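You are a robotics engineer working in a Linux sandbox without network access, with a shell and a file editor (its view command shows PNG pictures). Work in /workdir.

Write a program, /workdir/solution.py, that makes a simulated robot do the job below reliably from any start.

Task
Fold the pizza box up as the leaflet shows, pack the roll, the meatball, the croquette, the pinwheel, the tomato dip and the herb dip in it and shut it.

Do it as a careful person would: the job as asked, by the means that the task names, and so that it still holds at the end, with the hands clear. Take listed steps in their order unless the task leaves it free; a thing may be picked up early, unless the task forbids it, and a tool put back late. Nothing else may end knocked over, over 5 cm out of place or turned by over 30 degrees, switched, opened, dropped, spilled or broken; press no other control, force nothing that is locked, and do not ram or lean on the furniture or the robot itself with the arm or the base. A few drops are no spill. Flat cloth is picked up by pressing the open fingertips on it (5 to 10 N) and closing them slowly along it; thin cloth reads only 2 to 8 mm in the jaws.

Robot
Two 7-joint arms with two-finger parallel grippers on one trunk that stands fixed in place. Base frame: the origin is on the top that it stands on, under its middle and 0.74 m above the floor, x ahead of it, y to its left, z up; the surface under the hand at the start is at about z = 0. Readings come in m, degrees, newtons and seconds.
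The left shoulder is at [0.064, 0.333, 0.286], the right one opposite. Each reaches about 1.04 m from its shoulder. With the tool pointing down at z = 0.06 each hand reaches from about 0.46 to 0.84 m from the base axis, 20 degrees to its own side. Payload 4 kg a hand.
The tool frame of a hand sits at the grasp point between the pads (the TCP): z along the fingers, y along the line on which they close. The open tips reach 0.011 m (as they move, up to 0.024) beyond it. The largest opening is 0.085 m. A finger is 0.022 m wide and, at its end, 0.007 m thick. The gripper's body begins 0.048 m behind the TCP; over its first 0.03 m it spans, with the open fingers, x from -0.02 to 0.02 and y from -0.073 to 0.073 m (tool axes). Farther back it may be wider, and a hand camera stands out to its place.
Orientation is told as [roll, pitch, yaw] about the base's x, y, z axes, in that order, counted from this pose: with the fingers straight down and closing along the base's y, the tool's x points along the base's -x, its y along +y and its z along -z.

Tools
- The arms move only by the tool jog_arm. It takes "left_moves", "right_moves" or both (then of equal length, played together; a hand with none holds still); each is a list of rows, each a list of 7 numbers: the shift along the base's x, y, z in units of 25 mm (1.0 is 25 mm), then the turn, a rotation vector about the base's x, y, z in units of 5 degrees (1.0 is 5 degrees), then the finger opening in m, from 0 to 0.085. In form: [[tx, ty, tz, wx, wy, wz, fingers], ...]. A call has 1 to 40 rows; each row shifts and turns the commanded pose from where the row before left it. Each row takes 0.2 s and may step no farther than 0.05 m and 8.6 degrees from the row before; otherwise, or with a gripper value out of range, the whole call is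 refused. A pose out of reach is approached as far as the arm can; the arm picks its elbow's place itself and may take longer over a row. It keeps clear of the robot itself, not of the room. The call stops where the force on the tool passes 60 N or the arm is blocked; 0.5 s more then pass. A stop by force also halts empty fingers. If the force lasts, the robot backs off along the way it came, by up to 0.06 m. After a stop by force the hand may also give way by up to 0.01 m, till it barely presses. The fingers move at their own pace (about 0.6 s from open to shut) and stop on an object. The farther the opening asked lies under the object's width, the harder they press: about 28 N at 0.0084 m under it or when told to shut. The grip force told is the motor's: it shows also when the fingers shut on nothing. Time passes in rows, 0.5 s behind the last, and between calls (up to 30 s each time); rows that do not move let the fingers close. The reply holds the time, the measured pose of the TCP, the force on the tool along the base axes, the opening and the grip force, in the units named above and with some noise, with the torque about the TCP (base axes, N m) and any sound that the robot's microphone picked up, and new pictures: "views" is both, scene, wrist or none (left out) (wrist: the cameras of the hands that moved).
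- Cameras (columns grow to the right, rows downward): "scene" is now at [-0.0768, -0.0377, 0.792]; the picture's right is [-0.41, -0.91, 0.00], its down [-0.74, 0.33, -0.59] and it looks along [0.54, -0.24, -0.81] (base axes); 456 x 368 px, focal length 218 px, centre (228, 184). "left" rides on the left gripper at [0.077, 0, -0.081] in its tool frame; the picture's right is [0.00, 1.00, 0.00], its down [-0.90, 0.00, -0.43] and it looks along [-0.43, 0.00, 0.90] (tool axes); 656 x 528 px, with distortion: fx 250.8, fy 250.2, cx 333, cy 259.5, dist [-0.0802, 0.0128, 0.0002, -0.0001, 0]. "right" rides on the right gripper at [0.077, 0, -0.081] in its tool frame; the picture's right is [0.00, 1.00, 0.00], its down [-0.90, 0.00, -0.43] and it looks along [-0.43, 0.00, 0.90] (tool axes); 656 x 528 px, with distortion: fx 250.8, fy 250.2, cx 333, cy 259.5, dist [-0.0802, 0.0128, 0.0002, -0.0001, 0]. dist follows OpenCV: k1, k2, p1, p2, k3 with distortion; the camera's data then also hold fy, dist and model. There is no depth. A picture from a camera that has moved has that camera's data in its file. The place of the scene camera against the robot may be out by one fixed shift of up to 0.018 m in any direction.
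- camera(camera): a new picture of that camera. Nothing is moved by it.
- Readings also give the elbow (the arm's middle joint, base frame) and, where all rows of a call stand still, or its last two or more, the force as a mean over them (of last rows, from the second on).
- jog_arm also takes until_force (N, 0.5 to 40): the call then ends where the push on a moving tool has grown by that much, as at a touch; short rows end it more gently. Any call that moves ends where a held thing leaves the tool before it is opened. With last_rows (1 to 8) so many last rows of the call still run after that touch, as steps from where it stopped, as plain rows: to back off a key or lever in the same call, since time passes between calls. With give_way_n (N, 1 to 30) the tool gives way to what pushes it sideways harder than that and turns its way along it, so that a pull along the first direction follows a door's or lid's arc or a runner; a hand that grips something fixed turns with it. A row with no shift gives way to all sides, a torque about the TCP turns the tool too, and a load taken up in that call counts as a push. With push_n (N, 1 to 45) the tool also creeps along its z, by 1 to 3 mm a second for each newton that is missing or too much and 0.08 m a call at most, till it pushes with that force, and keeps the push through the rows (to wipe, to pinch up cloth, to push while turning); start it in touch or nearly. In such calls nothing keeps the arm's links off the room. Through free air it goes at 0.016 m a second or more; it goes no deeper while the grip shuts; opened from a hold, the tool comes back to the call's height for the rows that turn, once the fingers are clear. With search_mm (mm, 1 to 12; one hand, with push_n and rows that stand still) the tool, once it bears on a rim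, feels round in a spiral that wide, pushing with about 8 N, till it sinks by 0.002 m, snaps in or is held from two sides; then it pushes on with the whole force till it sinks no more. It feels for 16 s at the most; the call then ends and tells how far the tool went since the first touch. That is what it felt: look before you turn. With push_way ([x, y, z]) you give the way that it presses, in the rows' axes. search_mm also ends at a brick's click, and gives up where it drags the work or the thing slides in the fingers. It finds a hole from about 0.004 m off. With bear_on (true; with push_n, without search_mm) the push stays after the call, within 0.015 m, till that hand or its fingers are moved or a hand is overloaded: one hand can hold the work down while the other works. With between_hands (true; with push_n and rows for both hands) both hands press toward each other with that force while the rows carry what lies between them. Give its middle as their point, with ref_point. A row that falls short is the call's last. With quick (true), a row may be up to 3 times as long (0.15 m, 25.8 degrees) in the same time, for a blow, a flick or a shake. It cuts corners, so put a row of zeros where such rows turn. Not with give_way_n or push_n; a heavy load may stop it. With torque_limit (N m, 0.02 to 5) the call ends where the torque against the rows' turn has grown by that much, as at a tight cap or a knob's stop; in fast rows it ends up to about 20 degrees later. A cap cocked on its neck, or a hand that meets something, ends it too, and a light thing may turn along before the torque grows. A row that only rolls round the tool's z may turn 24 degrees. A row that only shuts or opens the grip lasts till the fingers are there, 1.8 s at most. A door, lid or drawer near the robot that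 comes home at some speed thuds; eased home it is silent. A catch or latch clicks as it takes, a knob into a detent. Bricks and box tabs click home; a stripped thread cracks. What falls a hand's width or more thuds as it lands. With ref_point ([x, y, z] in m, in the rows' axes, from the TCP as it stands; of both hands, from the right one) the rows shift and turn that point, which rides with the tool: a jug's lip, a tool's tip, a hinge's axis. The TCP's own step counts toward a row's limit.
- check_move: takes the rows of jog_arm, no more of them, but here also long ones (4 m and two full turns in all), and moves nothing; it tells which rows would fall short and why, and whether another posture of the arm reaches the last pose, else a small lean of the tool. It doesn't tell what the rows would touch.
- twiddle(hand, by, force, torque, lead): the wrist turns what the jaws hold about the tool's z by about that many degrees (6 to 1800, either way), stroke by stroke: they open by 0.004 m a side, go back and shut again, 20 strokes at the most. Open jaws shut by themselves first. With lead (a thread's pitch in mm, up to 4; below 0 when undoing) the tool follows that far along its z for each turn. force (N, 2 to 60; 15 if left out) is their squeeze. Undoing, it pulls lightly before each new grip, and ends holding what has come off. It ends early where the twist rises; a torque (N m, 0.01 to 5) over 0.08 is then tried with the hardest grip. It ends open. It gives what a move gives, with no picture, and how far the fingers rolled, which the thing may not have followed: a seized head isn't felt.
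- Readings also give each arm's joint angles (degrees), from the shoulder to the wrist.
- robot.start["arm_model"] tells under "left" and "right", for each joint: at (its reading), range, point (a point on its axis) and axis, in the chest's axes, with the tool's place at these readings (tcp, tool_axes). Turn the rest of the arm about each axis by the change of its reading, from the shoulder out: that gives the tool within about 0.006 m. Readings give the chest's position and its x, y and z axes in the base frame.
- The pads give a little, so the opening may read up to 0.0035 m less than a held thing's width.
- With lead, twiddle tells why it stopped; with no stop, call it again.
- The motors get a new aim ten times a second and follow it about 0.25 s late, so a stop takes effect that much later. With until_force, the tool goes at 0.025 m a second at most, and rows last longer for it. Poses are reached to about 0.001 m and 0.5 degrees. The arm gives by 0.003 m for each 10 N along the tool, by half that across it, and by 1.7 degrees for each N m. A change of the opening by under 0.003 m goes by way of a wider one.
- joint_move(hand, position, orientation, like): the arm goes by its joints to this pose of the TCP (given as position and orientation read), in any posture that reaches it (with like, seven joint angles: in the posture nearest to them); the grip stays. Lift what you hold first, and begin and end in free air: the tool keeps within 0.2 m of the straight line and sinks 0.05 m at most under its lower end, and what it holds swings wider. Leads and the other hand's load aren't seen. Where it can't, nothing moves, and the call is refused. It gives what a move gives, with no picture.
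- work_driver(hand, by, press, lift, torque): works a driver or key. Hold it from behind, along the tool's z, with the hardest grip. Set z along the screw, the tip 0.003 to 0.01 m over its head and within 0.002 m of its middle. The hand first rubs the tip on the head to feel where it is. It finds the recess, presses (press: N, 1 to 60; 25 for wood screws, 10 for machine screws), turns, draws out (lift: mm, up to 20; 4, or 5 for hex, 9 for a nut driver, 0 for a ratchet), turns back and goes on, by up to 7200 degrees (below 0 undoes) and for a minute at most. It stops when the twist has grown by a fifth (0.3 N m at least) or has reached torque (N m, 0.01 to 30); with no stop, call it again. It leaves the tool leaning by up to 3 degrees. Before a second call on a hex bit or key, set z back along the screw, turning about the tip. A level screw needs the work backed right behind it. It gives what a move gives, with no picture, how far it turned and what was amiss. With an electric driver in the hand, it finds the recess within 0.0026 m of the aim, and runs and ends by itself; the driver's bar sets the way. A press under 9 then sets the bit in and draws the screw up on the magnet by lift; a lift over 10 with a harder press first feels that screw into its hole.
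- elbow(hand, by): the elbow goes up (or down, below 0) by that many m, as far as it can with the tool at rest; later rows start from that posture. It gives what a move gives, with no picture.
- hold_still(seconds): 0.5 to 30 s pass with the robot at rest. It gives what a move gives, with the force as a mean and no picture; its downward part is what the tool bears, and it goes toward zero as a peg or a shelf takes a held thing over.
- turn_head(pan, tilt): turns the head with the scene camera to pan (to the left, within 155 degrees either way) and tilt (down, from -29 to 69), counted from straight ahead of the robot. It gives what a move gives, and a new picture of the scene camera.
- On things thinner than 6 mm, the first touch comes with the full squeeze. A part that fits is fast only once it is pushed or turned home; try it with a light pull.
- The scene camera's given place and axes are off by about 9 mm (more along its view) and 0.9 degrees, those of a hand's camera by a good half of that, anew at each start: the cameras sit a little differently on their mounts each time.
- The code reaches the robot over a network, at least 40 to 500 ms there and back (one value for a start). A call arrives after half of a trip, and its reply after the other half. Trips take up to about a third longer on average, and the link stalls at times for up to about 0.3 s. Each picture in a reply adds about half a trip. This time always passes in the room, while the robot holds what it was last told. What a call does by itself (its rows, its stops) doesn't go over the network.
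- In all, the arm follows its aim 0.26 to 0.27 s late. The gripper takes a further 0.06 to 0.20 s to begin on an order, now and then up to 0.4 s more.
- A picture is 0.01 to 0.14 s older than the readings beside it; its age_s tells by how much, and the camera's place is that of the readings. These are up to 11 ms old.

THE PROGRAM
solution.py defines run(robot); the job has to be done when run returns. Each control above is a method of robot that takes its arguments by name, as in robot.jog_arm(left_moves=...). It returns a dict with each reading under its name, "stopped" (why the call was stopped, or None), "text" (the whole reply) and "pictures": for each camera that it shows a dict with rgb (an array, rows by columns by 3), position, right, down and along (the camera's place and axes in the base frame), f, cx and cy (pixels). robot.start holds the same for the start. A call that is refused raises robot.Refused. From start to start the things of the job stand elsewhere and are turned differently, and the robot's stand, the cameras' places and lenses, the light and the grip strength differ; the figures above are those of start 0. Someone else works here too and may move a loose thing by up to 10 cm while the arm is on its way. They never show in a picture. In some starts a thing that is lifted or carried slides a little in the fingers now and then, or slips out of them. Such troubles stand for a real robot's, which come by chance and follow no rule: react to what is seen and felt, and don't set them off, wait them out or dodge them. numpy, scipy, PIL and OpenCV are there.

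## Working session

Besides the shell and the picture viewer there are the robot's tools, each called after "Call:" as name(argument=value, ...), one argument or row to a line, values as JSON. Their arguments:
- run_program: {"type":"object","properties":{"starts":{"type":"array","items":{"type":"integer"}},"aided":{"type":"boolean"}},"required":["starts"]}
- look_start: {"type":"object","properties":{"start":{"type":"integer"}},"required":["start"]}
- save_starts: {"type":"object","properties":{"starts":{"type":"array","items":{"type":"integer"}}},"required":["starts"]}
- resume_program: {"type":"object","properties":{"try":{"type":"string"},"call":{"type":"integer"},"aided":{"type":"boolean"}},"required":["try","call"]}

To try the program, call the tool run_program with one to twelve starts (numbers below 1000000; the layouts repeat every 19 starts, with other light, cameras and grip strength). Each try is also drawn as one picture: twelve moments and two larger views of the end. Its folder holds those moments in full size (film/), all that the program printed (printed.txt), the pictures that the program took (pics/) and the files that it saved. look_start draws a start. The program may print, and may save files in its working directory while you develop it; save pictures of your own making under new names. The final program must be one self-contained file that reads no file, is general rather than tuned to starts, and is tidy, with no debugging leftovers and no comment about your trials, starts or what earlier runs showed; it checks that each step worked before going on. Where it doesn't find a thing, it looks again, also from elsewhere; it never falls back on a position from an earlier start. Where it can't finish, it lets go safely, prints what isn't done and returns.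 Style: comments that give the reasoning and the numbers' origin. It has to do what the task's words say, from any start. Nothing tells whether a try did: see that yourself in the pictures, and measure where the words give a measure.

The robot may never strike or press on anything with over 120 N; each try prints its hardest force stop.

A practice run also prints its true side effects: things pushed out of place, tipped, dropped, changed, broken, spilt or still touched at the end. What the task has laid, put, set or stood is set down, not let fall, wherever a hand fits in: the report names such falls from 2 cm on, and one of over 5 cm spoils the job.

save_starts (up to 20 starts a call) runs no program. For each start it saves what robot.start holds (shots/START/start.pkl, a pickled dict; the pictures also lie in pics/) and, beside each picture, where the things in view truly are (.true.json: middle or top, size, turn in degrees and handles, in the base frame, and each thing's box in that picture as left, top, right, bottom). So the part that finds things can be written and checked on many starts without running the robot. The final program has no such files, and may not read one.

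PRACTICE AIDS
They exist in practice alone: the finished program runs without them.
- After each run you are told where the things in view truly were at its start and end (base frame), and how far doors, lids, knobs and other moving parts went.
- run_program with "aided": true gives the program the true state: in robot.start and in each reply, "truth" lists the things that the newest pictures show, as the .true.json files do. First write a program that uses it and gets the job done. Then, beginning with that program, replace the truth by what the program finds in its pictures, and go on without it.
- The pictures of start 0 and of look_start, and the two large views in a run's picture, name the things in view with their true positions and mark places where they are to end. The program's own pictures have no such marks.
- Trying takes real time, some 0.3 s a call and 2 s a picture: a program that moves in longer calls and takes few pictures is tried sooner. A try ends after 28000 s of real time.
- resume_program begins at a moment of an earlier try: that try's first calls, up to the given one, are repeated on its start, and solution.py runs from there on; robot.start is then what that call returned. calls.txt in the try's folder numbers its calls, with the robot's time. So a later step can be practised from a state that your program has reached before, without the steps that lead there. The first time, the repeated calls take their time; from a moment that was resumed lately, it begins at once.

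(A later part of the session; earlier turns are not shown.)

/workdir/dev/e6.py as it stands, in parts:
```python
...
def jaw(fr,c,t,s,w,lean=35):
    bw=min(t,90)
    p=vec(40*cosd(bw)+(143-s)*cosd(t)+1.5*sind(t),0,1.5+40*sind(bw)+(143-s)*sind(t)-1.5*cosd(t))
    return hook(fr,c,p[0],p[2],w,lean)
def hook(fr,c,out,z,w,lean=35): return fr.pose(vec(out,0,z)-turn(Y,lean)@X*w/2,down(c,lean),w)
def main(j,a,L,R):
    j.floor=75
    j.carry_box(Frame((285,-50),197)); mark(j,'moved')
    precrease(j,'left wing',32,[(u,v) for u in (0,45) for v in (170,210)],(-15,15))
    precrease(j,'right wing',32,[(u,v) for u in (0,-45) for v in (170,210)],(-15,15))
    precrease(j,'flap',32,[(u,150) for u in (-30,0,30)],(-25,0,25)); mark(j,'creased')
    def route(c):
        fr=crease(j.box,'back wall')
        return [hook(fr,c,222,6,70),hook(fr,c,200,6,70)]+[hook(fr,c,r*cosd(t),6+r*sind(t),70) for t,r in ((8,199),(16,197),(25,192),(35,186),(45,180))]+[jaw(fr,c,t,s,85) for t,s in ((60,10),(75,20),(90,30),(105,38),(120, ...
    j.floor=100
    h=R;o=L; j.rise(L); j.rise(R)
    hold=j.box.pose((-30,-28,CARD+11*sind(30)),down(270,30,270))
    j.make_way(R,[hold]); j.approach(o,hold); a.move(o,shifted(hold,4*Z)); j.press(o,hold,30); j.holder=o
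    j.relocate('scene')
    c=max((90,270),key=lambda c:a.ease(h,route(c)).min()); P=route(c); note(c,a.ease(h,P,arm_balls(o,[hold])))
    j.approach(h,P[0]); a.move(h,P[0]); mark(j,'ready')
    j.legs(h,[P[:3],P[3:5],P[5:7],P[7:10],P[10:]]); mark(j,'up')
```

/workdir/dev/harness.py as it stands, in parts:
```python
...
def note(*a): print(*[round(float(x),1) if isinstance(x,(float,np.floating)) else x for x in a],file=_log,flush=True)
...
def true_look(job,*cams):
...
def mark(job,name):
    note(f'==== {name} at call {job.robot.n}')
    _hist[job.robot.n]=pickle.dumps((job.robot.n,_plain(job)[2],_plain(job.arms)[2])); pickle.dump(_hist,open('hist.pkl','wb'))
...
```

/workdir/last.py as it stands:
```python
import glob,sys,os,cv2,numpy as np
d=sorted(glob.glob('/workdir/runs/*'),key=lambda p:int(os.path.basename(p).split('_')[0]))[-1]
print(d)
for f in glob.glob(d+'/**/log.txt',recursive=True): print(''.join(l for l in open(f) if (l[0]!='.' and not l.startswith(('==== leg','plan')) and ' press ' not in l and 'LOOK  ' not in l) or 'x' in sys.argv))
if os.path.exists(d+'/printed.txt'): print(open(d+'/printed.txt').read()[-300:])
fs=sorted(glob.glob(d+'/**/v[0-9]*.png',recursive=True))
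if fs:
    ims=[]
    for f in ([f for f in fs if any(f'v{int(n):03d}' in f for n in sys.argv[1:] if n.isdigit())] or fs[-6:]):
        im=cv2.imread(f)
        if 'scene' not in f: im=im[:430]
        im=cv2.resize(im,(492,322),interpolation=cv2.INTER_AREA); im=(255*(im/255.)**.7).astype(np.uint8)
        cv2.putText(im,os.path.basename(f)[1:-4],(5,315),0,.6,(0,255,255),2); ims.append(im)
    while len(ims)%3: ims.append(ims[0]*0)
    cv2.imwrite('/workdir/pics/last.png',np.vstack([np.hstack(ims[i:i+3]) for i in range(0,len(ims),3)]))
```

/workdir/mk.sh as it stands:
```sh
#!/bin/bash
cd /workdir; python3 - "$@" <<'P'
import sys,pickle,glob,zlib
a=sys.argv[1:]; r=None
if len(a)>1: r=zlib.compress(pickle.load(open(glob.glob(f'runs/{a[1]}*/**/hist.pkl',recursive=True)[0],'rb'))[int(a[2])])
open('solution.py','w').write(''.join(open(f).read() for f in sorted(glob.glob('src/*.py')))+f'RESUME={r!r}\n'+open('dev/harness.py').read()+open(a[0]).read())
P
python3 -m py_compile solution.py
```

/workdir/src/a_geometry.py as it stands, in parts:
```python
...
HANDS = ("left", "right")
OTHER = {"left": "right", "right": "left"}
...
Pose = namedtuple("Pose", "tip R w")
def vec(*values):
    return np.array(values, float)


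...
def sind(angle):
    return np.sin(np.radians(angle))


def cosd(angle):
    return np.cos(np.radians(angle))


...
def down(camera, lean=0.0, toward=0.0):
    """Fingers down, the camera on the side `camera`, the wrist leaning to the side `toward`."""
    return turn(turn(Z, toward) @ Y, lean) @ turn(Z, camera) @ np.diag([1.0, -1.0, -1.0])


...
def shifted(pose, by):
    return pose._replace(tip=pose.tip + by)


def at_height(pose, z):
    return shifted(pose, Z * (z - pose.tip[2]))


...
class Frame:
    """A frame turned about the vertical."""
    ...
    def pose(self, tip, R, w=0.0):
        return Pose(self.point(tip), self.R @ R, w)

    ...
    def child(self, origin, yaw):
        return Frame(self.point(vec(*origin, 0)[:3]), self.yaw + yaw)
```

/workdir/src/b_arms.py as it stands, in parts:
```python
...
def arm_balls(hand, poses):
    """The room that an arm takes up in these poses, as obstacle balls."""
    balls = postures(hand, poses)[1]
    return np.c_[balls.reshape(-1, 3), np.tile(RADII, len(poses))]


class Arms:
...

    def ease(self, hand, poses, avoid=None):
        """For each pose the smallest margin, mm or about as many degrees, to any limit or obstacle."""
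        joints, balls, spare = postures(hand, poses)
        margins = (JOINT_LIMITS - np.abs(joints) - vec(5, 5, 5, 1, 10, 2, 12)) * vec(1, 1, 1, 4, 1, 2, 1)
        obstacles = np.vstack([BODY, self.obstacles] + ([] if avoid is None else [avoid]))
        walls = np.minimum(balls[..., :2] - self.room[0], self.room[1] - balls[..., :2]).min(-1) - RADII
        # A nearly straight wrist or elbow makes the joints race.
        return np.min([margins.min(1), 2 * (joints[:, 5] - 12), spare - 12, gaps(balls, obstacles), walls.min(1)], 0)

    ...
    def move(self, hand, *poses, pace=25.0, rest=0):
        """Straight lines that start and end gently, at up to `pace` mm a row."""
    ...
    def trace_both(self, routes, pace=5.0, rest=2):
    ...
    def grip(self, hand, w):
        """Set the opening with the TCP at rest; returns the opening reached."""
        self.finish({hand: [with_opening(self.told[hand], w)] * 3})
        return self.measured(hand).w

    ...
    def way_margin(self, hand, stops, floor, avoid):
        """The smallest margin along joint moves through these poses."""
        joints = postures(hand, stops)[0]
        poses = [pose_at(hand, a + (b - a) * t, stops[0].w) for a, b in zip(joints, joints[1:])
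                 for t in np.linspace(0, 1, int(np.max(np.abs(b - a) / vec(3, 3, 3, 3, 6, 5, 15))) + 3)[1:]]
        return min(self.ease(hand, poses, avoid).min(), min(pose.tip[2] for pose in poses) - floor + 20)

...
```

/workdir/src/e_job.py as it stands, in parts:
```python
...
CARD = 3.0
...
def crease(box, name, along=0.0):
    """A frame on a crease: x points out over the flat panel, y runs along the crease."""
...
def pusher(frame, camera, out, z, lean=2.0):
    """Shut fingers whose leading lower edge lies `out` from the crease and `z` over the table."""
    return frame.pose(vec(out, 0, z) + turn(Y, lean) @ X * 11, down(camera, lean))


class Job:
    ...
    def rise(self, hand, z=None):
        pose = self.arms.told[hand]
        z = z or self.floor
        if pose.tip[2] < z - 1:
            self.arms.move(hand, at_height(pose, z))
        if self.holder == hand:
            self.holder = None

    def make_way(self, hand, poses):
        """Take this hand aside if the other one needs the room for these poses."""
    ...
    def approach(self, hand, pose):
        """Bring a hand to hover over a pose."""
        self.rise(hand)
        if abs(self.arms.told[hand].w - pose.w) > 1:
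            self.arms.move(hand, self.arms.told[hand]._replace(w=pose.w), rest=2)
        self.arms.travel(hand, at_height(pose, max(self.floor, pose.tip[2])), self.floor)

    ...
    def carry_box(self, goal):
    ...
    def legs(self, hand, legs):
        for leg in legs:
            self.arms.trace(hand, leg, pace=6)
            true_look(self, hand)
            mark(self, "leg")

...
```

Call:
resume_program(
  try="030_start17",
  call=282,
  aided=true,
)

```text
start 17: the program ran to its end; ended at 733 s after 93 calls; force stops 0; side effects: pizza box is still touched; pizza box flap is still touched; picture: runs/040_start17/film.png
truly, at the start (base frame, m): pizza box middle [0.24, -0.305, 0.002], turned 121.0 degrees; roll middle [0.348, -0.679, 0.019], turned -20.0 degrees; pizza box inside top [0.238, -0.306, 0.003], turned 121.0 degrees; meatball middle [0.367, -0.609, 0.019], turned -20.0 degrees; croquette middle [0.271, -0.658, 0.017], turned -20.0 degrees; pinwheel middle [0.29, -0.588, 0.014], turned -20.0 degrees; tomato dip middle [0.362, -0.007, 0.015], turned 10.0 degrees; herb dip middle [0.12, -0.059, 0.015], turned 151.0 degrees; baking tray middle [0.319, -0.633, 0.006], turned 75.0 degrees; pizza box leaflet middle [-0.071, -0.66, 0.133], turned 105.0 degrees; pizza box left lid wing middle [0.131, -0.495, 0.002], turned to 0.0 degrees (shut 90.0, open 0.0); pin wheel middle [0.3, 0.11, 0.006], turned -79.0 degrees; pizza box left back ear middle [0.217, -0.454, 0.002], turned to 0.0 degrees (shut 90.0, open 0.0); pizza box inner wall middle [0.363, -0.232, 0.002], turned to 0.0 degrees (shut 90.0, open 0.0); pin wheel middle [0.3, 0.2, 0.006], turned -90.0 degrees; pizza box wall top middle [0.343, -0.243, 0.002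], turned to -0.0 degrees (shut 90.0, open 0.0)
truly, at the end (base frame, m): pizza box middle [0.283, -0.053, 0.001], turned -163.0 degrees; pizza box inside top [0.284, -0.055, 0.003], turned -163.0 degrees; pinwheel middle [0.29, -0.588, 0.014], turned -20.0 degrees; tomato dip middle [0.388, 0.119, 0.015], turned 10.0 degrees; herb dip middle [0.388, 0.21, 0.015], turned 151.0 degrees; pizza box lid flap middle [0.289, -0.07, 0.13], turned to 32.4 degrees (shut 90.0, open 0.0); pizza box inner wall middle [0.263, 0.014, 0.023], turned to 94.2 degrees (shut 90.0, open 0.0); pizza box wall top middle [0.262, 0.017, 0.042], turned to 84.8 degrees (shut 90.0, open 0.0); pizza box front wall middle [0.261, 0.02, 0.022], turned to 89.3 degrees (shut 90.0, open 0.0); pizza box left front ear middle [0.33, 0.038, 0.021], turned to 89.5 degrees (shut 90.0, open 0.0); pizza box left side middle [0.376, -0.024, 0.022], turned to 89.9 degrees (shut 90.0, open 0.0); pizza box right front ear middle [0.193, -0.004, 0.022], turned to 89.5 degrees (shut 90.0, open 0.0); pin wheel middle [0.3, 0.11, 0.006], turned -79.0 degrees; pizza box lid middle [0.305, -0.124, 0.066], turned to 116.3 degrees (shut 90.0, open 0.0); pizza box right side middle [0.191, -0.082, 0.022], turned to 89.4 degrees (shut 90.0, open 0.0); pizza box left lid wing middle [0.405, -0.087, 0.065], turned to 20.6 degrees (shut 90.0, open 0.0)
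truly, parts that move: pizza box left lid wing turns from 90 (shut) to 0 (open) degrees: 0 at the start, 0 to 47.6 on the way, 20.6 at the end; pizza box left back ear turns from 90 (shut) to 0 (open) degrees: 0 at the start, -65.4 to 162.7 on the way, 86.5 at the end; pizza box inner wall turns from 90 (shut) to 0 (open) degrees: 0 at the start, -0.4 to 109 on the way, 94.2 at the end; pizza box wall top turns from 90 (shut) to 0 (open) degrees: -0 at the start, -0 to 98.4 on the way, 84.8 at the end; pizza box front wall turns from 90 (shut) to 0 (open) degrees: -0 at the start, -0 to 90.8 on the way, 89.3 at the end; pizza box left front ear turns from 90 (shut) to 0 (open) degrees: 0 at the start, -65.4 to 161.9 on the way, 89.5 at the end; pizza box left side turns from 90 (shut) to 0 (open) degrees: 0 at the start, 0 to 156.5 on the way, 89.9 at the end; pizza box right front ear turns from 90 (shut) to 0 (open) degrees: 0 at the start, -72.7 to 160.2 on the way, 89.5 at the end
```

```bash
cd /workdir && python3 last.py | cut -c1-160
```

```text
/workdir/runs/040_start17
#292 LOOK FW=89 IW=94 LFE=90 RBE=86 RFE=90 RS=90 WT=85 [284.4 -49.8] -162.6 
==== moved at call 292
#302 LOOK LBE=87 [284.7 -50.7] -163.2 
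#306 LOOK LLW=6 LS=90 [284.  -52.8] -163.0 
#307 597s precrease r[-125.2  183.5   22.6] e[-9.4  0.5  4.2] w0.0 F[-9.8  3.4  3.3] 
#308 LOOK LLW=48 [284.  -52.8] -163.0 
#311 LOOK LLW=21 [284.2 -52.7] -163.1 
#327 638s lift_edge l[123.2 182.   24.9] e[10.7 -1.   2.7] w0.3 F[10.5 -2.3  4.3] 
#329 LOOK RLW=19 [284.9 -51.7] -163.0 
#330 642s precrease l[122.  182.3  19. ] e[ 6.2 -0.7  0.6] w0.3 F[ 6.1  0.1 -0.4] 
#331 LOOK RLW=56 [284.8 -51.4] -162.9 
#334 LOOK RLW=26 [284.8 -51.4] -162.9 
#346 674s lift_edge r[-26.  286.   26.3] e[-1.   7.9  4.1] w0.0 F[ 1.5 12.1 10.5] 
#348 LOOK LF=25 [283.7 -53.5] -162.6 
#349 679s precrease r[-24.1 282.7  18.7] e[0.9 1.4 0.3] w0.0 F[0.5 5.9 0.6] 
#350 LOOK LF=66 [283.7 -53.5] -162.6 
#353 LOOK LF=31 [283.7 -53.8] -162.7 
==== creased at call 353
90 [50.2 50.2 50.2 50.2 50.1 50.1 50.1 50.1 50.1 50.1 50.1 27.8]
==== ready at call 365
#367 LOOK L=4 LF=34 [283.9 -53.8] -163.1 
#368 719s legs r[  1.1 220.  107.7] e[ 1.1 -0.   0.5] w70.4 F[-0.6  2.6  0.4] 
#369 LOOK L=13 LF=36 [283.9 -54.1] -163.0 
#370 723s legs r[  0.9 174.5 153.1] e[ 0.9  1.2 -0.3] w70.4 F[0.3 1.6 1.4] 
#371 LOOK L=36 [283.9 -54.1] -163.0 
#373 LOOK L=91 LF=33 [284.  -54.4] -162.8 
#374 733s legs r[  0.7  -9.6 153.7] e[ 0.7 -0.3 -0.4] w85.4 F[ 0.7 -0.8  1.7] 
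#375 LOOK L=116 [284.  -54.7] -162.7 
==== up at call 375
```

```bash
cd /workdir && python3 - <<'P'
s=open('dev/e6.py').read()
open('dev/x.py','w').write(s[:s.index('def main')])
P
cat dev/x.py - > dev/e6.py <<'E'
def main(j,a,L,R):
    h,o,c=R,L,90; fr=crease(j.box,'back wall')
    def G(t,pull,w=0,back=0,d=19): return fr.pose(vec((183+pull)*cosd(t)+d*cosd(55)+back,0,1.5+(183+pull)*sind(t)+d*sind(55)),down(c,35),w)
    a.move(h,G(0,0,36,8,45)); a.move(h,G(0,0,36,6),G(0,0,36,0,20)); note(a.grip(h,0))
    j.legs(h,[[G(0,0),G(3,6),G(10,8),G(20,8)],[G(30,8),G(40,6),G(50,0),G(56,0)]])
    a.grip(h,50); true_look(j,'scene'); mark(j,'broken')
    j.legs(h,[[jaw(fr,c,t,s,85) for t,s in ((52,0),(60,10),(75,20),(92,30))],[jaw(fr,c,t,s,85) for t,s in ((105,38),(120,42))]]); true_look(j,'scene'); mark(j,'up')
    def F(rho,beta,w,bite=0): return jaw(fr,c,rho+55,(w-32*sind(rho+beta)-2)/sind(rho)+bite,w)
    j.legs(h,[[F(65,32,85,5),F(58,50,80,5)],[F(50,70,70,4),F(42,95,54,2)],[jaw(fr,c,85,38,34),jaw(fr,c,70,28,18)],[jaw(fr,c,57,26,5)]*2])
    a.grip(h,75); true_look(j,'scene'); a.move(h,shifted(a.told[h],-60*a.told[h].R[:,2])); j.floor=200; j.rise(h); true_look(j,h,'scene'); mark(j,'flap')
E
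./mk.sh dev/e6.py 040 365
```

```text
(no output)
```

Call:
resume_program(
  try="040_start17",
  call=365,
  aided=true,
)

```text
start 17: the program ran to its end; ended at 761 s after 29 calls; force stops 0; side effects: pizza box is still touched; picture: runs/041_start17/film.png
truly, at the start (base frame, m): pizza box middle [0.24, -0.305, 0.002], turned 121.0 degrees; roll middle [0.348, -0.679, 0.019], turned -20.0 degrees; pizza box inside top [0.238, -0.306, 0.003], turned 121.0 degrees; meatball middle [0.367, -0.609, 0.019], turned -20.0 degrees; croquette middle [0.271, -0.658, 0.017], turned -20.0 degrees; pinwheel middle [0.29, -0.588, 0.014], turned -20.0 degrees; tomato dip middle [0.362, -0.007, 0.015], turned 10.0 degrees; herb dip middle [0.12, -0.059, 0.015], turned 151.0 degrees; baking tray middle [0.319, -0.633, 0.006], turned 75.0 degrees; pizza box leaflet middle [-0.071, -0.66, 0.133], turned 105.0 degrees; pizza box left lid wing middle [0.131, -0.495, 0.002], turned to 0.0 degrees (shut 90.0, open 0.0); pin wheel middle [0.3, 0.11, 0.006], turned -79.0 degrees; pizza box left back ear middle [0.217, -0.454, 0.002], turned to 0.0 degrees (shut 90.0, open 0.0); pizza box inner wall middle [0.363, -0.232, 0.002], turned to 0.0 degrees (shut 90.0, open 0.0); pin wheel middle [0.3, 0.2, 0.006], turned -90.0 degrees; pizza box wall top middle [0.343, -0.243, 0.002], turned to -0.0 degrees (shut 90.0, open 0.0)
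truly, at the end (base frame, m): pizza box middle [0.281, -0.046, 0.002], turned -163.0 degrees; pizza box inside top [0.282, -0.047, 0.003], turned -163.0 degrees; meatball middle [0.367, -0.609, 0.019], turned -20.0 degrees; pinwheel middle [0.29, -0.588, 0.014], turned -20.0 degrees; tomato dip middle [0.388, 0.119, 0.015], turned 10.0 degrees; herb dip middle [0.388, 0.21, 0.015], turned 151.0 degrees; pizza box lid flap middle [0.338, -0.227, 0.164], turned to -4.2 degrees (shut 90.0, open 0.0); pizza box inner wall middle [0.26, 0.021, 0.023], turned to 94.2 degrees (shut 90.0, open 0.0); pizza box wall top middle [0.259, 0.025, 0.042], turned to 84.8 degrees (shut 90.0, open 0.0); pizza box front wall middle [0.258, 0.028, 0.022], turned to 89.3 degrees (shut 90.0, open 0.0); pizza box left front ear middle [0.327, 0.046, 0.021], turned to 89.5 degrees (shut 90.0, open 0.0); pizza box left side middle [0.373, -0.017, 0.022], turned to 89.9 degrees (shut 90.0, open 0.0); pizza box left back ear middle [0.374, -0.095, 0.021], turned to 86.9 degrees (shut 90.0, open 0.0); pizza box back wall middle [0.308, -0.132, 0.016], turned to 45.5 degrees (shut 90.0, open 0.0); pin wheel middle [0.3, 0.11, 0.006], turned -79.0 degrees; pizza box right side middle [0.189, -0.075, 0.022], turned to 89.4 degrees (shut 90.0, open 0.0)
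truly, parts that move: pizza box left lid wing turns from 90 (shut) to 0 (open) degrees: 0 at the start, 0 to 47.6 on the way, 20.6 at the end; pizza box left back ear turns from 90 (shut) to 0 (open) degrees: 0 at the start, 0 to 90.1 on the way, 86.9 at the end; pizza box inner wall turns from 90 (shut) to 0 (open) degrees: 0 at the start, 0 to 95.5 on the way, 94.2 at the end; pizza box wall top turns from 90 (shut) to 0 (open) degrees: -0 at the start, -0 to 85.3 on the way, 84.8 at the end; pizza box right back ear turns from 90 (shut) to 0 (open) degrees: 85.7 at the start, 85.6 to 90.1 on the way, 86.7 at the end; pizza box right side turns from 90 (shut) to 0 (open) degrees: 89.5 at the start, 89.4 to 89.5 on the way, 89.4 at the end; pizza box front wall turns from 90 (shut) to 0 (open) degrees: 89.3 at the start, 89.3 to 89.6 on the way, 89.3 at the end; pizza box back wall turns from 90 (shut) to 0 (open) degrees: 0 at the start, -0.3 to 90.6 on the way, 45.5 at the end
```

```bash
cd /workdir && python3 last.py | cut -c1-160
```

```text
/workdir/runs/041_start17
#368 718s main r[ -0.8 268.6  17.6] e[-0.8  0.   0.7] w2.6 F[-0.2  3.1  0.6] 
2.6
#369 722s legs r[  0.3 259.6  80.6] e[ 0.3 -5.5 -1.8] w3.3 F[-1.7 -6.4 -3.9] 
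#370 LOOK FW=89 IW=94 LBE=86 LFE=90 LS=90 L=8 LF=31 RFE=90 RS=89 WT=85 [284.3 -57.1] -162.8 
#371 728s legs r[  0.  188.5 168.6] e[ 0.   0.6 -0.2] w2.8 F[ 1.3  1.8 -0.2] 
#372 LOOK BW=48 L=12 LF=-4 [284.6 -58.3] -162.7 
#374 LOOK L=9 LF=14 [284.5 -58.1] -162.8 
==== broken at call 374
#376 LOOK BW=87 LBE=89 LLW=21 LF=16 [284.6 -58.1] -162.8 
#378 LOOK BW=91 L=30 RLW=26 [284.6 -58.1] -162.8 
#379 LOOK RBE=90 [284.6 -57.7] -162.6 
==== up at call 379
#380 743s legs r[  0.7  11.5 142.3] e[0.7 0.2 1.9] w80.7 F[-0.4  0.3  3.5] 
#381 LOOK L=25 LF=19 [284.6 -57.7] -162.6 
#382 745s legs r[  0.5  44.4 155.7] e[0.5 2.  3.3] w53.1 F[0.7 0.7 5.5]  stopped in row 9 (right hand): the held thing left the tool; the commanded pose is now 
#383 747s legs r[  0.5  41.6 154.1] e[ 0.5 -0.7  1.7] w55.9 F[2.3 1.  9.4] 
#384 LOOK BW=76 LF=3 RBE=88 [281.6 -47.7] -162.6 
#386 LOOK BW=57 L=14 LF=-4 [281.6 -47.5] -162.6 
#388 LOOK BW=46 LBE=87 [281.6 -47.5] -162.6 
==== flap at call 394
```

```bash
cd /workdir && cat dev/x.py - > dev/e6.py <<'E'
def main(j,a,L,R):
    h,o,c=R,L,90; fr=crease(j.box,'back wall')
    def G(t,pull,dr=55,w=0,back=0,d=19): return fr.pose(vec((183+pull)*cosd(t)+d*cosd(dr)+back,0,1.5+(183+pull)*sind(t)+d*sind(dr)),down(c,90-dr),w)
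    a.move(h,G(0,0,55,36,8,45)); a.move(h,G(0,0,55,36,6),G(0,0,55,36,0,20)); note(a.grip(h,0))
    legs=[[G(0,0),G(3,6),G(10,8),G(20,8,60)],[G(30,8,68),G(40,6,76),G(55,4,88),G(72,3,100),G(90,3,114)],[G(75,2,120),G(60,2,126),G(45,2,130),G(32,2,132)],[G(45,2,115),G(47,2,100)]]
    note(a.ease(h,sum(legs,[]),arm_balls(o,[a.told[o]])))
    j.legs(h,legs)
    a.grip(h,60); a.move(h,shifted(a.told[h],-25*a.told[h].R[:,2])); j.relocate('scene'); fr=crease(j.box,'back wall'); mark(j,'broken')
    a.move(h,shifted(jaw(fr,c,44,-10,85),Z*10))
    j.legs(h,[[jaw(fr,c,t,s,85) for t,s in ((42,5),(60,12),(75,20),(92,30),(105,38),(120,45))]]); true_look(j,'scene'); mark(j,'up')
    def F(rho,beta,w,bite=0): return jaw(fr,c,rho+55,(w-32*sind(rho+beta)-2)/sind(rho)+bite,w)
    j.legs(h,[[F(65,50,85,4),F(60,70,76,4)],[F(50,95,56,2)],[jaw(fr,c,88,38,34)],[jaw(fr,c,70,28,18)],[jaw(fr,c,57,26,5)]*2])
    a.grip(h,75); true_look(j,'scene'); a.move(h,shifted(a.told[h],-60*a.told[h].R[:,2])); j.floor=200; j.rise(h); true_look(j,h,'scene'); mark(j,'flap')
E
./mk.sh dev/e6.py 040 365
```

```text
(no output)
```

Call:
resume_program(
  try="040_start17",
  call=365,
  aided=true,
)

```text
start 17: the program ran to its end; ended at 784 s after 36 calls; force stops 0; side effects: pizza box is still touched; picture: runs/042_start17/film.png
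truly, at the start (base frame, m): pizza box middle [0.24, -0.305, 0.002], turned 121.0 degrees; roll middle [0.348, -0.679, 0.019], turned -20.0 degrees; pizza box inside top [0.238, -0.306, 0.003], turned 121.0 degrees; meatball middle [0.367, -0.609, 0.019], turned -20.0 degrees; croquette middle [0.271, -0.658, 0.017], turned -20.0 degrees; pinwheel middle [0.29, -0.588, 0.014], turned -20.0 degrees; tomato dip middle [0.362, -0.007, 0.015], turned 10.0 degrees; herb dip middle [0.12, -0.059, 0.015], turned 151.0 degrees; baking tray middle [0.319, -0.633, 0.006], turned 75.0 degrees; pizza box leaflet middle [-0.071, -0.66, 0.133], turned 105.0 degrees; pizza box left lid wing middle [0.131, -0.495, 0.002], turned to 0.0 degrees (shut 90.0, open 0.0); pin wheel middle [0.3, 0.11, 0.006], turned -79.0 degrees; pizza box left back ear middle [0.217, -0.454, 0.002], turned to 0.0 degrees (shut 90.0, open 0.0); pizza box inner wall middle [0.363, -0.232, 0.002], turned to 0.0 degrees (shut 90.0, open 0.0); pin wheel middle [0.3, 0.2, 0.006], turned -90.0 degrees; pizza box wall top middle [0.343, -0.243, 0.002], turned to -0.0 degrees (shut 90.0, open 0.0)
truly, at the end (base frame, m): pizza box middle [0.284, -0.056, 0.001], turned -163.0 degrees; roll middle [0.348, -0.679, 0.019], turned -20.0 degrees; pizza box inside top [0.285, -0.058, 0.003], turned -163.0 degrees; meatball middle [0.367, -0.609, 0.019], turned -20.0 degrees; croquette middle [0.271, -0.658, 0.017], turned -20.0 degrees; pinwheel middle [0.29, -0.588, 0.014], turned -20.0 degrees; tomato dip middle [0.388, 0.119, 0.015], turned 10.0 degrees; herb dip middle [0.388, 0.21, 0.015], turned 151.0 degrees; pizza box inner wall middle [0.264, 0.01, 0.023], turned to 94.2 degrees (shut 90.0, open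 0.0); pizza box wall top middle [0.262, 0.014, 0.042], turned to 84.8 degrees (shut 90.0, open 0.0); pizza box front wall middle [0.261, 0.017, 0.022], turned to 89.3 degrees (shut 90.0, open 0.0); pizza box left front ear middle [0.331, 0.035, 0.021], turned to 89.5 degrees (shut 90.0, open 0.0); pizza box left side middle [0.376, -0.028, 0.022], turned to 89.9 degrees (shut 90.0, open 0.0); pizza box lid flap middle [0.351, -0.274, 0.119], turned to 62.2 degrees (shut 90.0, open 0.0); pizza box left back ear middle [0.377, -0.106, 0.021], turned to 86.9 degrees (shut 90.0, open 0.0); pin wheel middle [0.3, 0.11, 0.006], turned -79.0 degrees
truly, parts that move: pizza box left lid wing turns from 90 (shut) to 0 (open) degrees: 0 at the start, 0 to 20.6 on the way, 20.6 at the end; pizza box left back ear turns from 90 (shut) to 0 (open) degrees: 0 at the start, 0 to 89.2 on the way, 86.9 at the end; pizza box inner wall turns from 90 (shut) to 0 (open) degrees: 0 at the start, 0 to 94.2 on the way, 94.2 at the end; pizza box wall top turns from 90 (shut) to 0 (open) degrees: -0 at the start, -0 to 84.8 on the way, 84.8 at the end; pizza box lid flap turns from 90 (shut) to 0 (open) degrees: 31.4 at the start, 20.3 to 98.3 on the way, 62.2 at the end; pizza box front wall turns from 90 (shut) to 0 (open) degrees: 89.3 at the start, 89.3 to 89.3 on the way, 89.3 at the end; pizza box left front ear turns from 90 (shut) to 0 (open) degrees: 89.5 at the start, 89.5 to 89.5 on the way, 89.5 at the end; pizza box left side turns from 90 (shut) to 0 (open) degrees: 89.9 at the start, 89.9 to 89.9 on the way, 89.9 at the end
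```

```bash
cd /workdir && python3 last.py | cut -c1-160
```

```text
/workdir/runs/042_start17
#368 718s main r[ -1.1 268.9  17.6] e[-1.1  0.4  0.7] w2.9 F[-0.5  2.6  0.4] 
2.9
[50.2 50.2 50.2 50.1 50.1 50.1 50.1 50.1 30.3 46.8 50.1 50.1 50.1 50.1 50.1]
#369 722s legs r[  0.6 257.7  81.3] e[ 0.6 -5.9 -2. ] w2.9 F[-1.  -5.6 -3.2] 
#370 LOOK FW=89 IW=94 LBE=86 LFE=90 LS=90 L=9 LF=36 RFE=90 WT=85 [284.2 -56.9] -162.9 
#371 731s legs r[ -0.4  77.2 202.4] e[-0.4 -1.  -1.1] w3.0 F[ 0.8  0.2 -5.7] 
#372 735s legs r[ -1.5  66.5 203.8] e[-1.5 -0.5 -1.1] w3.0 F[ 0.9  0.8 -5.7] 
#373 LOOK BW=86 LBE=89 L=6 LF=20 [285.  -58.2] -162.9 tilt1
#374 742s legs r[  0.1 220.7 115.3] e[0.1 1.8 1.7] w2.8 F[-1.2  3.8  2.9] 
#375 LOOK LBE=87 LLW=21 L=2 LF=98 RLW=26 RS=89 [284.5 -58.5] -162.8 
#377 LOOK BW=47 LF=51 [284.6 -58.5] -162.6 
#380 LOOK L=0 [284.6 -58.3] -162.7 
==== broken at call 380
#384 LOOK BW=38 [284.6 -58.2] -162.8 
==== up at call 385
#393 LOOK LF=65 [284.5 -57.9] -162.8 
#397 LOOK LF=62 [284.5 -57.9] -162.8 
==== flap at call 401
```

```bash
cd /workdir && python3 last.py x 377 380 383 384 385 400 | grep -E '#3(7[6-9]|8[0-5])' | cut -c1-160; python3 - <<'P'
import pickle,glob
for f in sorted(glob.glob('/workdir/runs/042*/**/v3[78]*.pkl',recursive=True)):
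    d=pickle.load(open(f,'rb')); print(f[-14:],[(t['name'][10:],t['now'],t['centre'][2]) for t in d['truth'] if t['name'] in('pizza box lid','pizza box back wall','pizza box lid flap')])
P
```

```text
.#376 746s legs r[ -0.4 198.1 156.5] e[-0.4  0.5  1. ] w2.8 F[ 0.6 -0.9 -1.5] 
#377 LOOK BW=47 LF=51 [284.6 -58.5] -162.6 
.#378 748s main r[ -0.2 197.  161.6] e[-0.2  0.4  1. ] w60.2 F[ 1.4 -0.   0.5] 
.#379 750s main r[  0.4 193.  185.3] e[0.4 0.7 0. ] w60.2 F[-0.1  0.6 -0.2] 
#380 LOOK L=0 [284.6 -58.3] -162.7 
.#381 753s main r[ -0.7 179.8 168.1] e[-0.7  0.  -0.8] w82.6 F[-0.5  1.3 -0.3] 
.#382 762s legs r[  1.8  -4.2 154.2] e[ 1.8 -0.7 -0.5] w82.6 F[ 0.3 -0.1  0.5] 
.#383 763s legs r[  1.8  -9.2 151.5] e[ 1.8 -1.3 -0. ] w82.6 F[ 0.8 -0.6 -0.2] 
#384 LOOK BW=38 [284.6 -58.2] -162.8 
#385 LOOK  [284.6 -58.2] -162.8 
v370_right.pkl [('lid flap', 35.9, 0.08), ('lid', 8.9, 0.039)]
v373_right.pkl [('lid flap', 20.3, 0.202), ('lid', 6.3, 0.116), ('back wall', 85.8, 0.025)]
v375_right.pkl [('lid flap', 98.3, 0.114), ('lid', 1.9, 0.062)]
v377_right.pkl [('lid flap', 51.0, 0.154), ('lid', 1.7, 0.085), ('back wall', 47.2, 0.016)]
v380_scene.pkl [('lid flap', 50.5, 0.133), ('lid', 0.3, 0.072)]
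v384_right.pkl [('back wall', 38.2, 0.014)]
v385_scene.pkl [('back wall', 38.2, 0.014)]
v387_right.pkl [('back wall', 38.2, 0.014)]
v389_right.pkl [('back wall', 38.2, 0.014)]
```

```bash
cd /workdir && cat dev/x.py - > dev/e6.py <<'E'
def main(j,a,L,R):
    h,o,c=R,L,90; fr=crease(j.box,'back wall')
    a.move(h,hook(fr,c,180,140,85),hook(fr,c,178,90,85))
    j.legs(h,[[jaw(fr,c,t,s,85) for t,s in ((30,6),(45,8),(60,12),(75,20),(92,30),(105,38),(120,45))]]); true_look(j,'scene'); mark(j,'up')
    def F(rho,beta,w,bite=0): return jaw(fr,c,rho+55,(w-32*sind(rho+beta)-2)/sind(rho)+bite,w)
    j.legs(h,[[F(65,50,85,4),F(60,70,76,4)],[F(50,95,56,2)],[jaw(fr,c,88,38,34)],[jaw(fr,c,70,28,18)],[jaw(fr,c,57,26,5)]*2])
    a.grip(h,75); true_look(j,'scene'); a.move(h,shifted(a.told[h],-60*a.told[h].R[:,2])); j.floor=200; j.rise(h); true_look(j,h,'scene'); mark(j,'flap')
E
./mk.sh dev/e6.py 042 380
```

```text
(no output)
```

Call:
resume_program(
  try="042_start17",
  call=380,
  aided=true,
)

```text
start 17: the program ran to its end; ended at 786 s after 22 calls; force stops 0; side effects: pizza box is still touched; picture: runs/043_start17/film.png
truly, at the start (base frame, m): pizza box middle [0.24, -0.305, 0.002], turned 121.0 degrees; roll middle [0.348, -0.679, 0.019], turned -20.0 degrees; pizza box inside top [0.238, -0.306, 0.003], turned 121.0 degrees; meatball middle [0.367, -0.609, 0.019], turned -20.0 degrees; croquette middle [0.271, -0.658, 0.017], turned -20.0 degrees; pinwheel middle [0.29, -0.588, 0.014], turned -20.0 degrees; tomato dip middle [0.362, -0.007, 0.015], turned 10.0 degrees; herb dip middle [0.12, -0.059, 0.015], turned 151.0 degrees; baking tray middle [0.319, -0.633, 0.006], turned 75.0 degrees; pizza box leaflet middle [-0.071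, -0.66, 0.133], turned 105.0 degrees; pizza box left lid wing middle [0.131, -0.495, 0.002], turned to 0.0 degrees (shut 90.0, open 0.0); pin wheel middle [0.3, 0.11, 0.006], turned -79.0 degrees; pizza box left back ear middle [0.217, -0.454, 0.002], turned to 0.0 degrees (shut 90.0, open 0.0); pizza box inner wall middle [0.363, -0.232, 0.002], turned to 0.0 degrees (shut 90.0, open 0.0); pin wheel middle [0.3, 0.2, 0.006], turned -90.0 degrees; pizza box wall top middle [0.343, -0.243, 0.002], turned to -0.0 degrees (shut 90.0, open 0.0)
truly, at the end (base frame, m): pizza box middle [0.283, -0.056, 0.002], turned -163.0 degrees; roll middle [0.348, -0.679, 0.019], turned -20.0 degrees; pizza box inside top [0.283, -0.057, 0.003], turned -163.0 degrees; meatball middle [0.367, -0.609, 0.019], turned -20.0 degrees; croquette middle [0.271, -0.658, 0.017], turned -20.0 degrees; pinwheel middle [0.29, -0.588, 0.014], turned -20.0 degrees; tomato dip middle [0.388, 0.119, 0.015], turned 10.0 degrees; herb dip middle [0.388, 0.21, 0.015], turned 151.0 degrees; pizza box inner wall middle [0.262, 0.011, 0.023], turned to 94.2 degrees (shut 90.0, open 0.0); pizza box wall top middle [0.261, 0.015, 0.042], turned to 84.8 degrees (shut 90.0, open 0.0); pizza box front wall middle [0.26, 0.018, 0.022], turned to 89.3 degrees (shut 90.0, open 0.0); pizza box left front ear middle [0.33, 0.036, 0.022], turned to 89.5 degrees (shut 90.0, open 0.0); pizza box lid flap middle [0.333, -0.218, 0.157], turned to 94.8 degrees (shut 90.0, open 0.0); pizza box left side middle [0.375, -0.027, 0.022], turned to 89.9 degrees (shut 90.0, open 0.0); pizza box left back ear middle [0.375, -0.105, 0.021], turned to 86.9 degrees (shut 90.0, open 0.0); pin wheel middle [0.3, 0.11, 0.006], turned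 -79.0 degrees
truly, parts that move: pizza box left lid wing turns from 90 (shut) to 0 (open) degrees: 0 at the start, 0 to 20.6 on the way, 20.6 at the end; pizza box left back ear turns from 90 (shut) to 0 (open) degrees: 0 at the start, 0 to 90.2 on the way, 86.9 at the end; pizza box inner wall turns from 90 (shut) to 0 (open) degrees: 0 at the start, 0 to 94.2 on the way, 94.2 at the end; pizza box wall top turns from 90 (shut) to 0 (open) degrees: -0 at the start, -0 to 84.8 on the way, 84.8 at the end; pizza box lid flap turns from 90 (shut) to 0 (open) degrees: 31.4 at the start, 20.3 to 172 on the way, 94.8 at the end; pizza box front wall turns from 90 (shut) to 0 (open) degrees: 89.3 at the start, 89.3 to 89.3 on the way, 89.3 at the end; pizza box left front ear turns from 90 (shut) to 0 (open) degrees: 89.5 at the start, 89.5 to 89.5 on the way, 89.5 at the end; pizza box left side turns from 90 (shut) to 0 (open) degrees: 89.9 at the start, 89.9 to 89.9 on the way, 89.9 at the end
```

```bash
cd /workdir && python3 last.py | cut -c1-160
```

```text
/workdir/runs/043_start17
#384 LOOK BW=91 FW=89 LBE=90 LLW=21 LS=90 L=29 LF=50 RLW=26 WT=85 [284.6 -58.3] -162.7 
==== up at call 385
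#386 768s legs r[ -0.4  11.9 138.9] e[-0.4  1.6  0.8] w76.0 F[0.3 3.  4.4] 
#387 LOOK L=22 LF=74 [284.6 -58.3] -162.7 
#389 LOOK L=13 LF=94 [283.7 -57.1] -163.4 
#390 773s legs r[ -0.3  67.7 157.3] e[-0.3  0.4  1.2] w34.3 F[-1.4 -0.3  1.9] 
#391 LOOK BW=75 IW=94 LBE=88 L=16 LF=121 [283.7 -57.1] -163.4 
#392 774s legs r[  0.5  76.6 158.8] e[  0.5 -45.2   7. ] w43.8 F[1.5 0.6 1.4]  stopped in row 3 (right hand): the held thing left the tool; the commanded pose i
#394 LOOK LFE=90 L=12 LF=150 [283.5 -56.9] -162.8 tilt1
#396 LOOK L=11 LF=172 [283.3 -57.4] -162.7 tilt1
#398 LOOK LF=95 [283.2 -57.1] -162.8 
==== flap at call 402
```

```bash
cd /workdir
cp dev/e6.py dev/e7.py
cat >> dev/x.py <<'E'
def clamp(j,side,c,t,out,r=105,deep=18,lean=8):
    bw=min(90,t-8)
    v=74.7+40*cosd(bw)+r*cosd(t); z=1.5+40*sind(bw)+r*sind(t)
    return pusher(j.box.child((93.5*side,v),90-90*side),c,out-deep*sind(lean),z-deep,lean)
def pair(j,steps):
    a=j.arms; best=None
    for s,cl,cr in itertools.product((1,-1),(0,180),(0,180)):
        r={'left':[clamp(j,s,cl,*p) for p in steps],'right':[clamp(j,-s,cr,*p) for p in steps]}
        m=min(a.ease(h,r[h]+[at_height(r[h][0],j.floor)],arm_balls(OTHER[h],r[OTHER[h]])).min() for h in HANDS)
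        if best is None or m>best[0]: best=(m,(s,cl,cr),r)
    note('pair',*best[:2]); return best[2]
E
cat dev/x.py - > dev/e6.py <<'E'
def main(j,a,L,R):
    j.floor=190
    a.move(L,j.box.pose((-45,-30,60),down(270,20,270))); j.rise(L)
    P=pair(j,[(55,42),(55,20),(58,0),(62,-7),(58,42)])
    for h in HANDS: j.make_way(OTHER[h],P[h][:1]); j.approach(h,P[h][0])
    def go(i,k,pace=6): a.trace_both({h:P[h][i:k] for h in HANDS},pace); j.box=true_look(j,'scene',L)[0]
    go(0,1,15); go(1,2); go(2,3); go(3,4); go(4,5)
    j.rise(L); j.rise(R); mark(j,'wings')
    T={'tomato dip':(388,119,49,0),'herb dip':(388,210,49,0),'roll':(348,-679,42,4),'meatball':(367,-609,35,4),'croquette':(271,-658,27,4),'pinwheel':(290,-588,43,4)}
    for (n,(x,y,w,z)),(u,v) in zip(T.items(),((0,30),(0,-26),(-55,-28),(-55,32),(55,32),(55,-28))):
        h=L if 'dip' in n else R
        cs=(90,270) if 'dip' in n else (0,180)
        q=max((j.box.pose((u,v,CARD+5.5),down(c),0) for c in cs),key=lambda p:a.ease(h,[p,at_height(p,190)]).min())
        g=max((Pose(vec(x,y,z+5),down(c),w+26) for c in (-20,160)),key=lambda p:a.ease(h,[p,at_height(p,190)]).min())
        j.make_way(OTHER[h],[q]); j.approach(h,g); a.move(h,g); note(n,a.grip(h,0)); q=at_height(q,a.told[h].tip[2]-z+CARD+.5); j.rise(h); note(j.robot.hold_still(seconds=1)[h+'_contact_force'])
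        j.approach(h,q); a.move(h,q); a.grip(h,w+10); j.rise(h)
    j.relocate('scene'); mark(j,'packed')
E
./mk.sh dev/e6.py 043 402
```

```text
(no output)
```

Call:
resume_program(
  try="043_start17",
  call=402,
  aided=true,
)

```text
start 17: the program ran to its end; ended at 801 s after 5 calls; force stops 0; side effects: none; picture: runs/044_start17/film.png
truly, at the start (base frame, m): pizza box middle [0.24, -0.305, 0.002], turned 121.0 degrees; roll middle [0.348, -0.679, 0.019], turned -20.0 degrees; pizza box inside top [0.238, -0.306, 0.003], turned 121.0 degrees; meatball middle [0.367, -0.609, 0.019], turned -20.0 degrees; croquette middle [0.271, -0.658, 0.017], turned -20.0 degrees; pinwheel middle [0.29, -0.588, 0.014], turned -20.0 degrees; tomato dip middle [0.362, -0.007, 0.015], turned 10.0 degrees; herb dip middle [0.12, -0.059, 0.015], turned 151.0 degrees; baking tray middle [0.319, -0.633, 0.006], turned 75.0 degrees; pizza box leaflet middle [-0.071, -0.66, 0.133], turned 105.0 degrees; pizza box left lid wing middle [0.131, -0.495, 0.002], turned to 0.0 degrees (shut 90.0, open 0.0); pin wheel middle [0.3, 0.11, 0.006], turned -79.0 degrees; pizza box left back ear middle [0.217, -0.454, 0.002], turned to 0.0 degrees (shut 90.0, open 0.0); pizza box inner wall middle [0.363, -0.232, 0.002], turned to 0.0 degrees (shut 90.0, open 0.0); pin wheel middle [0.3, 0.2, 0.006], turned -90.0 degrees; pizza box wall top middle [0.343, -0.243, 0.002], turned to -0.0 degrees (shut 90.0, open 0.0)
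truly, at the end (base frame, m): pizza box middle [0.283, -0.055, 0.002], turned -163.0 degrees; roll middle [0.348, -0.679, 0.019], turned -20.0 degrees; pizza box inside top [0.283, -0.057, 0.003], turned -163.0 degrees; meatball middle [0.367, -0.609, 0.019], turned -20.0 degrees; croquette middle [0.271, -0.658, 0.017], turned -20.0 degrees; pinwheel middle [0.29, -0.588, 0.014], turned -20.0 degrees; tomato dip middle [0.388, 0.119, 0.015], turned 10.0 degrees; herb dip middle [0.388, 0.21, 0.015], turned 151.0 degrees; pizza box lid flap middle [0.333, -0.218, 0.157], turned to 94.8 degrees (shut 90.0, open 0.0); pizza box left lid wing middle [0.426, -0.159, 0.095], turned to 20.6 degrees (shut 90.0, open 0.0); pizza box lid middle [0.326, -0.193, 0.09], turned to 11.2 degrees (shut 90.0, open 0.0); pizza box right lid wing middle [0.224, -0.221, 0.095], turned to 25.6 degrees (shut 90.0, open 0.0); pizza box left back ear middle [0.375, -0.105, 0.021], turned to 86.9 degrees (shut 90.0, open 0.0); pizza box back wall middle [0.31, -0.142, 0.016], turned to 45.3 degrees (shut 90.0, open 0.0); pizza box right back ear middle [0.234, -0.149, 0.022], turned to 86.0 degrees (shut 90.0, open 0.0); pizza box left side middle [0.375, -0.027, 0.022], turned to 89.9 degrees (shut 90.0, open 0.0)
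truly, parts that move: pizza box left lid wing turns from 90 (shut) to 0 (open) degrees: 0 at the start, 0 to 20.6 on the way, 20.6 at the end; pizza box left back ear turns from 90 (shut) to 0 (open) degrees: 0 at the start, 0 to 90.2 on the way, 86.9 at the end; pizza box inner wall turns from 90 (shut) to 0 (open) degrees: 0 at the start, 0 to 94.2 on the way, 94.2 at the end; pizza box wall top turns from 90 (shut) to 0 (open) degrees: -0 at the start, -0 to 84.8 on the way, 84.8 at the end; pizza box front wall turns from 90 (shut) to 0 (open) degrees: 89.3 at the start, 89.3 to 89.3 on the way, 89.3 at the end; pizza box left side turns from 90 (shut) to 0 (open) degrees: 89.9 at the start, 89.9 to 89.9 on the way, 89.9 at the end; pizza box lid flap turns from 90 (shut) to 0 (open) degrees: 50.5 at the start, 50.3 to 172 on the way, 94.8 at the end; pizza box right side turns from 90 (shut) to 0 (open) degrees: 89.4 at the start, 89.3 to 89.4 on the way, 89.3 at the end
```

```bash
cd /workdir && python3 last.py | cut -c1-200
```

```text
/workdir/runs/044_start17
pair -52.7 (-1, 0, 0)
#407 REFUSED joint_move it found no way there; nothing moved
EXC Refused('it found no way there; nothing moved') ['main:728', 'approach:401', 'travel:340', 'swing:301', 'call:631', 'call:67', '_answer:53']
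```

```bash
cd /workdir && cat > off.py <<'E'
import glob,pickle,types,sys
exec(''.join(open(f).read() for f in sorted(glob.glob('/workdir/src/*.py'))))
np.set_printoptions(precision=1,suppress=True,linewidth=200)
def note(*a): pass
def fake(n):
    return types.SimpleNamespace(start=pickle.load(open(f'/workdir/shots/{n}/start.pkl','rb')),Refused=Exception)
E
python3 - <<'E'
exec(open('/workdir/off.py').read()); exec(open('/workdir/dev/x.py').read())
j=Job(fake(17)); j.floor=190
out=[]
def note(*a): out.append(a[1])
for x,y in ((250,-30),(280,-30),(280,-60),(280,-100),(300,-150)):
    out.clear()
    for yaw in range(0,360,20):
        j.box=Frame((x,y),yaw); pair(j,[(55,42),(62,-7),(110,-7),(156,-7),(156,20)])
    print(x,y,np.round(out).astype(int))
E
```

```text
250 -30 [ 17   2 -29 -22 -36 -54 -38 -18  13 -17 -54 -27 -24 -18   6   3 -10 -27]
280 -30 [  6   6 -33  -8 -35 -44 -26   8  21 -29 -44 -11 -14  -3  10   5   4 -19]
280 -60 [ 19 -12 -29 -21 -50 -53 -22  14  26 -45 -52 -19 -29 -14  13  10  15  -4]
280 -100 [ 19 -36 -48 -34 -68 -60 -17  21   4 -67 -58 -42 -47 -26   8  17  23  18]
300 -150 [-12 -56 -56 -59 -76 -48  -8  31 -39 -85 -53 -59 -51 -21  15  27  10  13]
```

```bash
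cd /workdir && python3 - <<'P'
s=open('dev/e6.py').read()
s=s.replace("    P=pair(j,[(55,42)","    j.carry_box(Frame((280,-65),155)); mark(j,'turned')\n    P=pair(j,[(55,42)")
s=s.replace("(55,42),(55,20),(58,0),(62,-7),(58,42)","(56,42),(58,20),(62,0),(66,-7),(58,42)")
open('dev/e6.py','w').write(s)
P
./mk.sh dev/e6.py 043 402
```

```text
(no output)
```

Call:
resume_program(
  try="043_start17",
  call=402,
  aided=true,
)

```text
start 17: the program ran to its end; ended at 792 s after 2 calls; force stops 0; side effects: none; picture: runs/045_start17/film.png
truly, at the start (base frame, m): pizza box middle [0.24, -0.305, 0.002], turned 121.0 degrees; roll middle [0.348, -0.679, 0.019], turned -20.0 degrees; pizza box inside top [0.238, -0.306, 0.003], turned 121.0 degrees; meatball middle [0.367, -0.609, 0.019], turned -20.0 degrees; croquette middle [0.271, -0.658, 0.017], turned -20.0 degrees; pinwheel middle [0.29, -0.588, 0.014], turned -20.0 degrees; tomato dip middle [0.362, -0.007, 0.015], turned 10.0 degrees; herb dip middle [0.12, -0.059, 0.015], turned 151.0 degrees; baking tray middle [0.319, -0.633, 0.006], turned 75.0 degrees; pizza box leaflet middle [-0.071, -0.66, 0.133], turned 105.0 degrees; pizza box left lid wing middle [0.131, -0.495, 0.002], turned to 0.0 degrees (shut 90.0, open 0.0); pin wheel middle [0.3, 0.11, 0.006], turned -79.0 degrees; pizza box left back ear middle [0.217, -0.454, 0.002], turned to 0.0 degrees (shut 90.0, open 0.0); pizza box inner wall middle [0.363, -0.232, 0.002], turned to 0.0 degrees (shut 90.0, open 0.0); pin wheel middle [0.3, 0.2, 0.006], turned -90.0 degrees; pizza box wall top middle [0.343, -0.243, 0.002], turned to -0.0 degrees (shut 90.0, open 0.0)
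truly, at the end (base frame, m): pizza box middle [0.283, -0.055, 0.002], turned -163.0 degrees; roll middle [0.348, -0.679, 0.019], turned -20.0 degrees; pizza box inside top [0.283, -0.057, 0.003], turned -163.0 degrees; meatball middle [0.367, -0.609, 0.019], turned -20.0 degrees; croquette middle [0.271, -0.658, 0.017], turned -20.0 degrees; pinwheel middle [0.29, -0.588, 0.014], turned -20.0 degrees; tomato dip middle [0.388, 0.119, 0.015], turned 10.0 degrees; herb dip middle [0.388, 0.21, 0.015], turned 151.0 degrees; pizza box lid flap middle [0.333, -0.218, 0.157], turned to 94.8 degrees (shut 90.0, open 0.0); pizza box lid middle [0.326, -0.193, 0.09], turned to 11.2 degrees (shut 90.0, open 0.0); pizza box left lid wing middle [0.426, -0.159, 0.095], turned to 20.6 degrees (shut 90.0, open 0.0); pizza box right lid wing middle [0.224, -0.221, 0.095], turned to 25.6 degrees (shut 90.0, open 0.0); pizza box wall top middle [0.261, 0.015, 0.042], turned to 84.8 degrees (shut 90.0, open 0.0); pizza box left front ear middle [0.33, 0.036, 0.022], turned to 89.5 degrees (shut 90.0, open 0.0); pizza box inner wall middle [0.262, 0.011, 0.023], turned to 94.2 degrees (shut 90.0, open 0.0); pizza box left side middle [0.375, -0.027, 0.022], turned to 89.9 degrees (shut 90.0, open 0.0)
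truly, parts that move: pizza box left lid wing turns from 90 (shut) to 0 (open) degrees: 0 at the start, 0 to 20.6 on the way, 20.6 at the end; pizza box left back ear turns from 90 (shut) to 0 (open) degrees: 0 at the start, 0 to 86.9 on the way, 86.9 at the end; pizza box inner wall turns from 90 (shut) to 0 (open) degrees: 0 at the start, 0 to 94.2 on the way, 94.2 at the end; pizza box wall top turns from 90 (shut) to 0 (open) degrees: -0 at the start, -0 to 84.8 on the way, 84.8 at the end; pizza box front wall turns from 90 (shut) to 0 (open) degrees: 89.3 at the start, 89.3 to 89.3 on the way, 89.3 at the end; pizza box left front ear turns from 90 (shut) to 0 (open) degrees: 89.5 at the start, 89.5 to 89.5 on the way, 89.5 at the end; pizza box lid flap turns from 90 (shut) to 0 (open) degrees: 94.8 at the start, 94.8 to 94.8 on the way, 94.8 at the end; pizza box left side turns from 90 (shut) to 0 (open) degrees: 89.9 at the start, 89.9 to 89.9 on the way, 89.9 at the end
```

```bash
cd /workdir && python3 last.py | cut -c1-200
```

```text
/workdir/runs/045_start17
EXC Failed('no free way for the left arm') ['main:727', 'carry_box:537', 'make_way:394', 'travel:338']
```

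```bash
cd /workdir && python3 - <<'P'
s=open('src/b_arms.py').read()
s=s.replace("def ease(self, hand, poses, avoid=None):","def ease(self, hand, poses, avoid=None, bent=12):").replace("joints[:, 5] - 12)","joints[:, 5] - bent)").replace("return min(self.ease(hand, poses, avoid).min()","return min(self.ease(hand, poses, avoid, -90).min()")
open('src/b_arms.py','w').write(s)
s=open('dev/e6.py').read()
s=s.replace("down(270,20,270))); j.rise(L)","down(270,20,270)),j.box.pose((-20,-60,190),down(270)))")
open('dev/e6.py','w').write(s)
P
./mk.sh dev/e6.py 043 402
```

```text
(no output)
```

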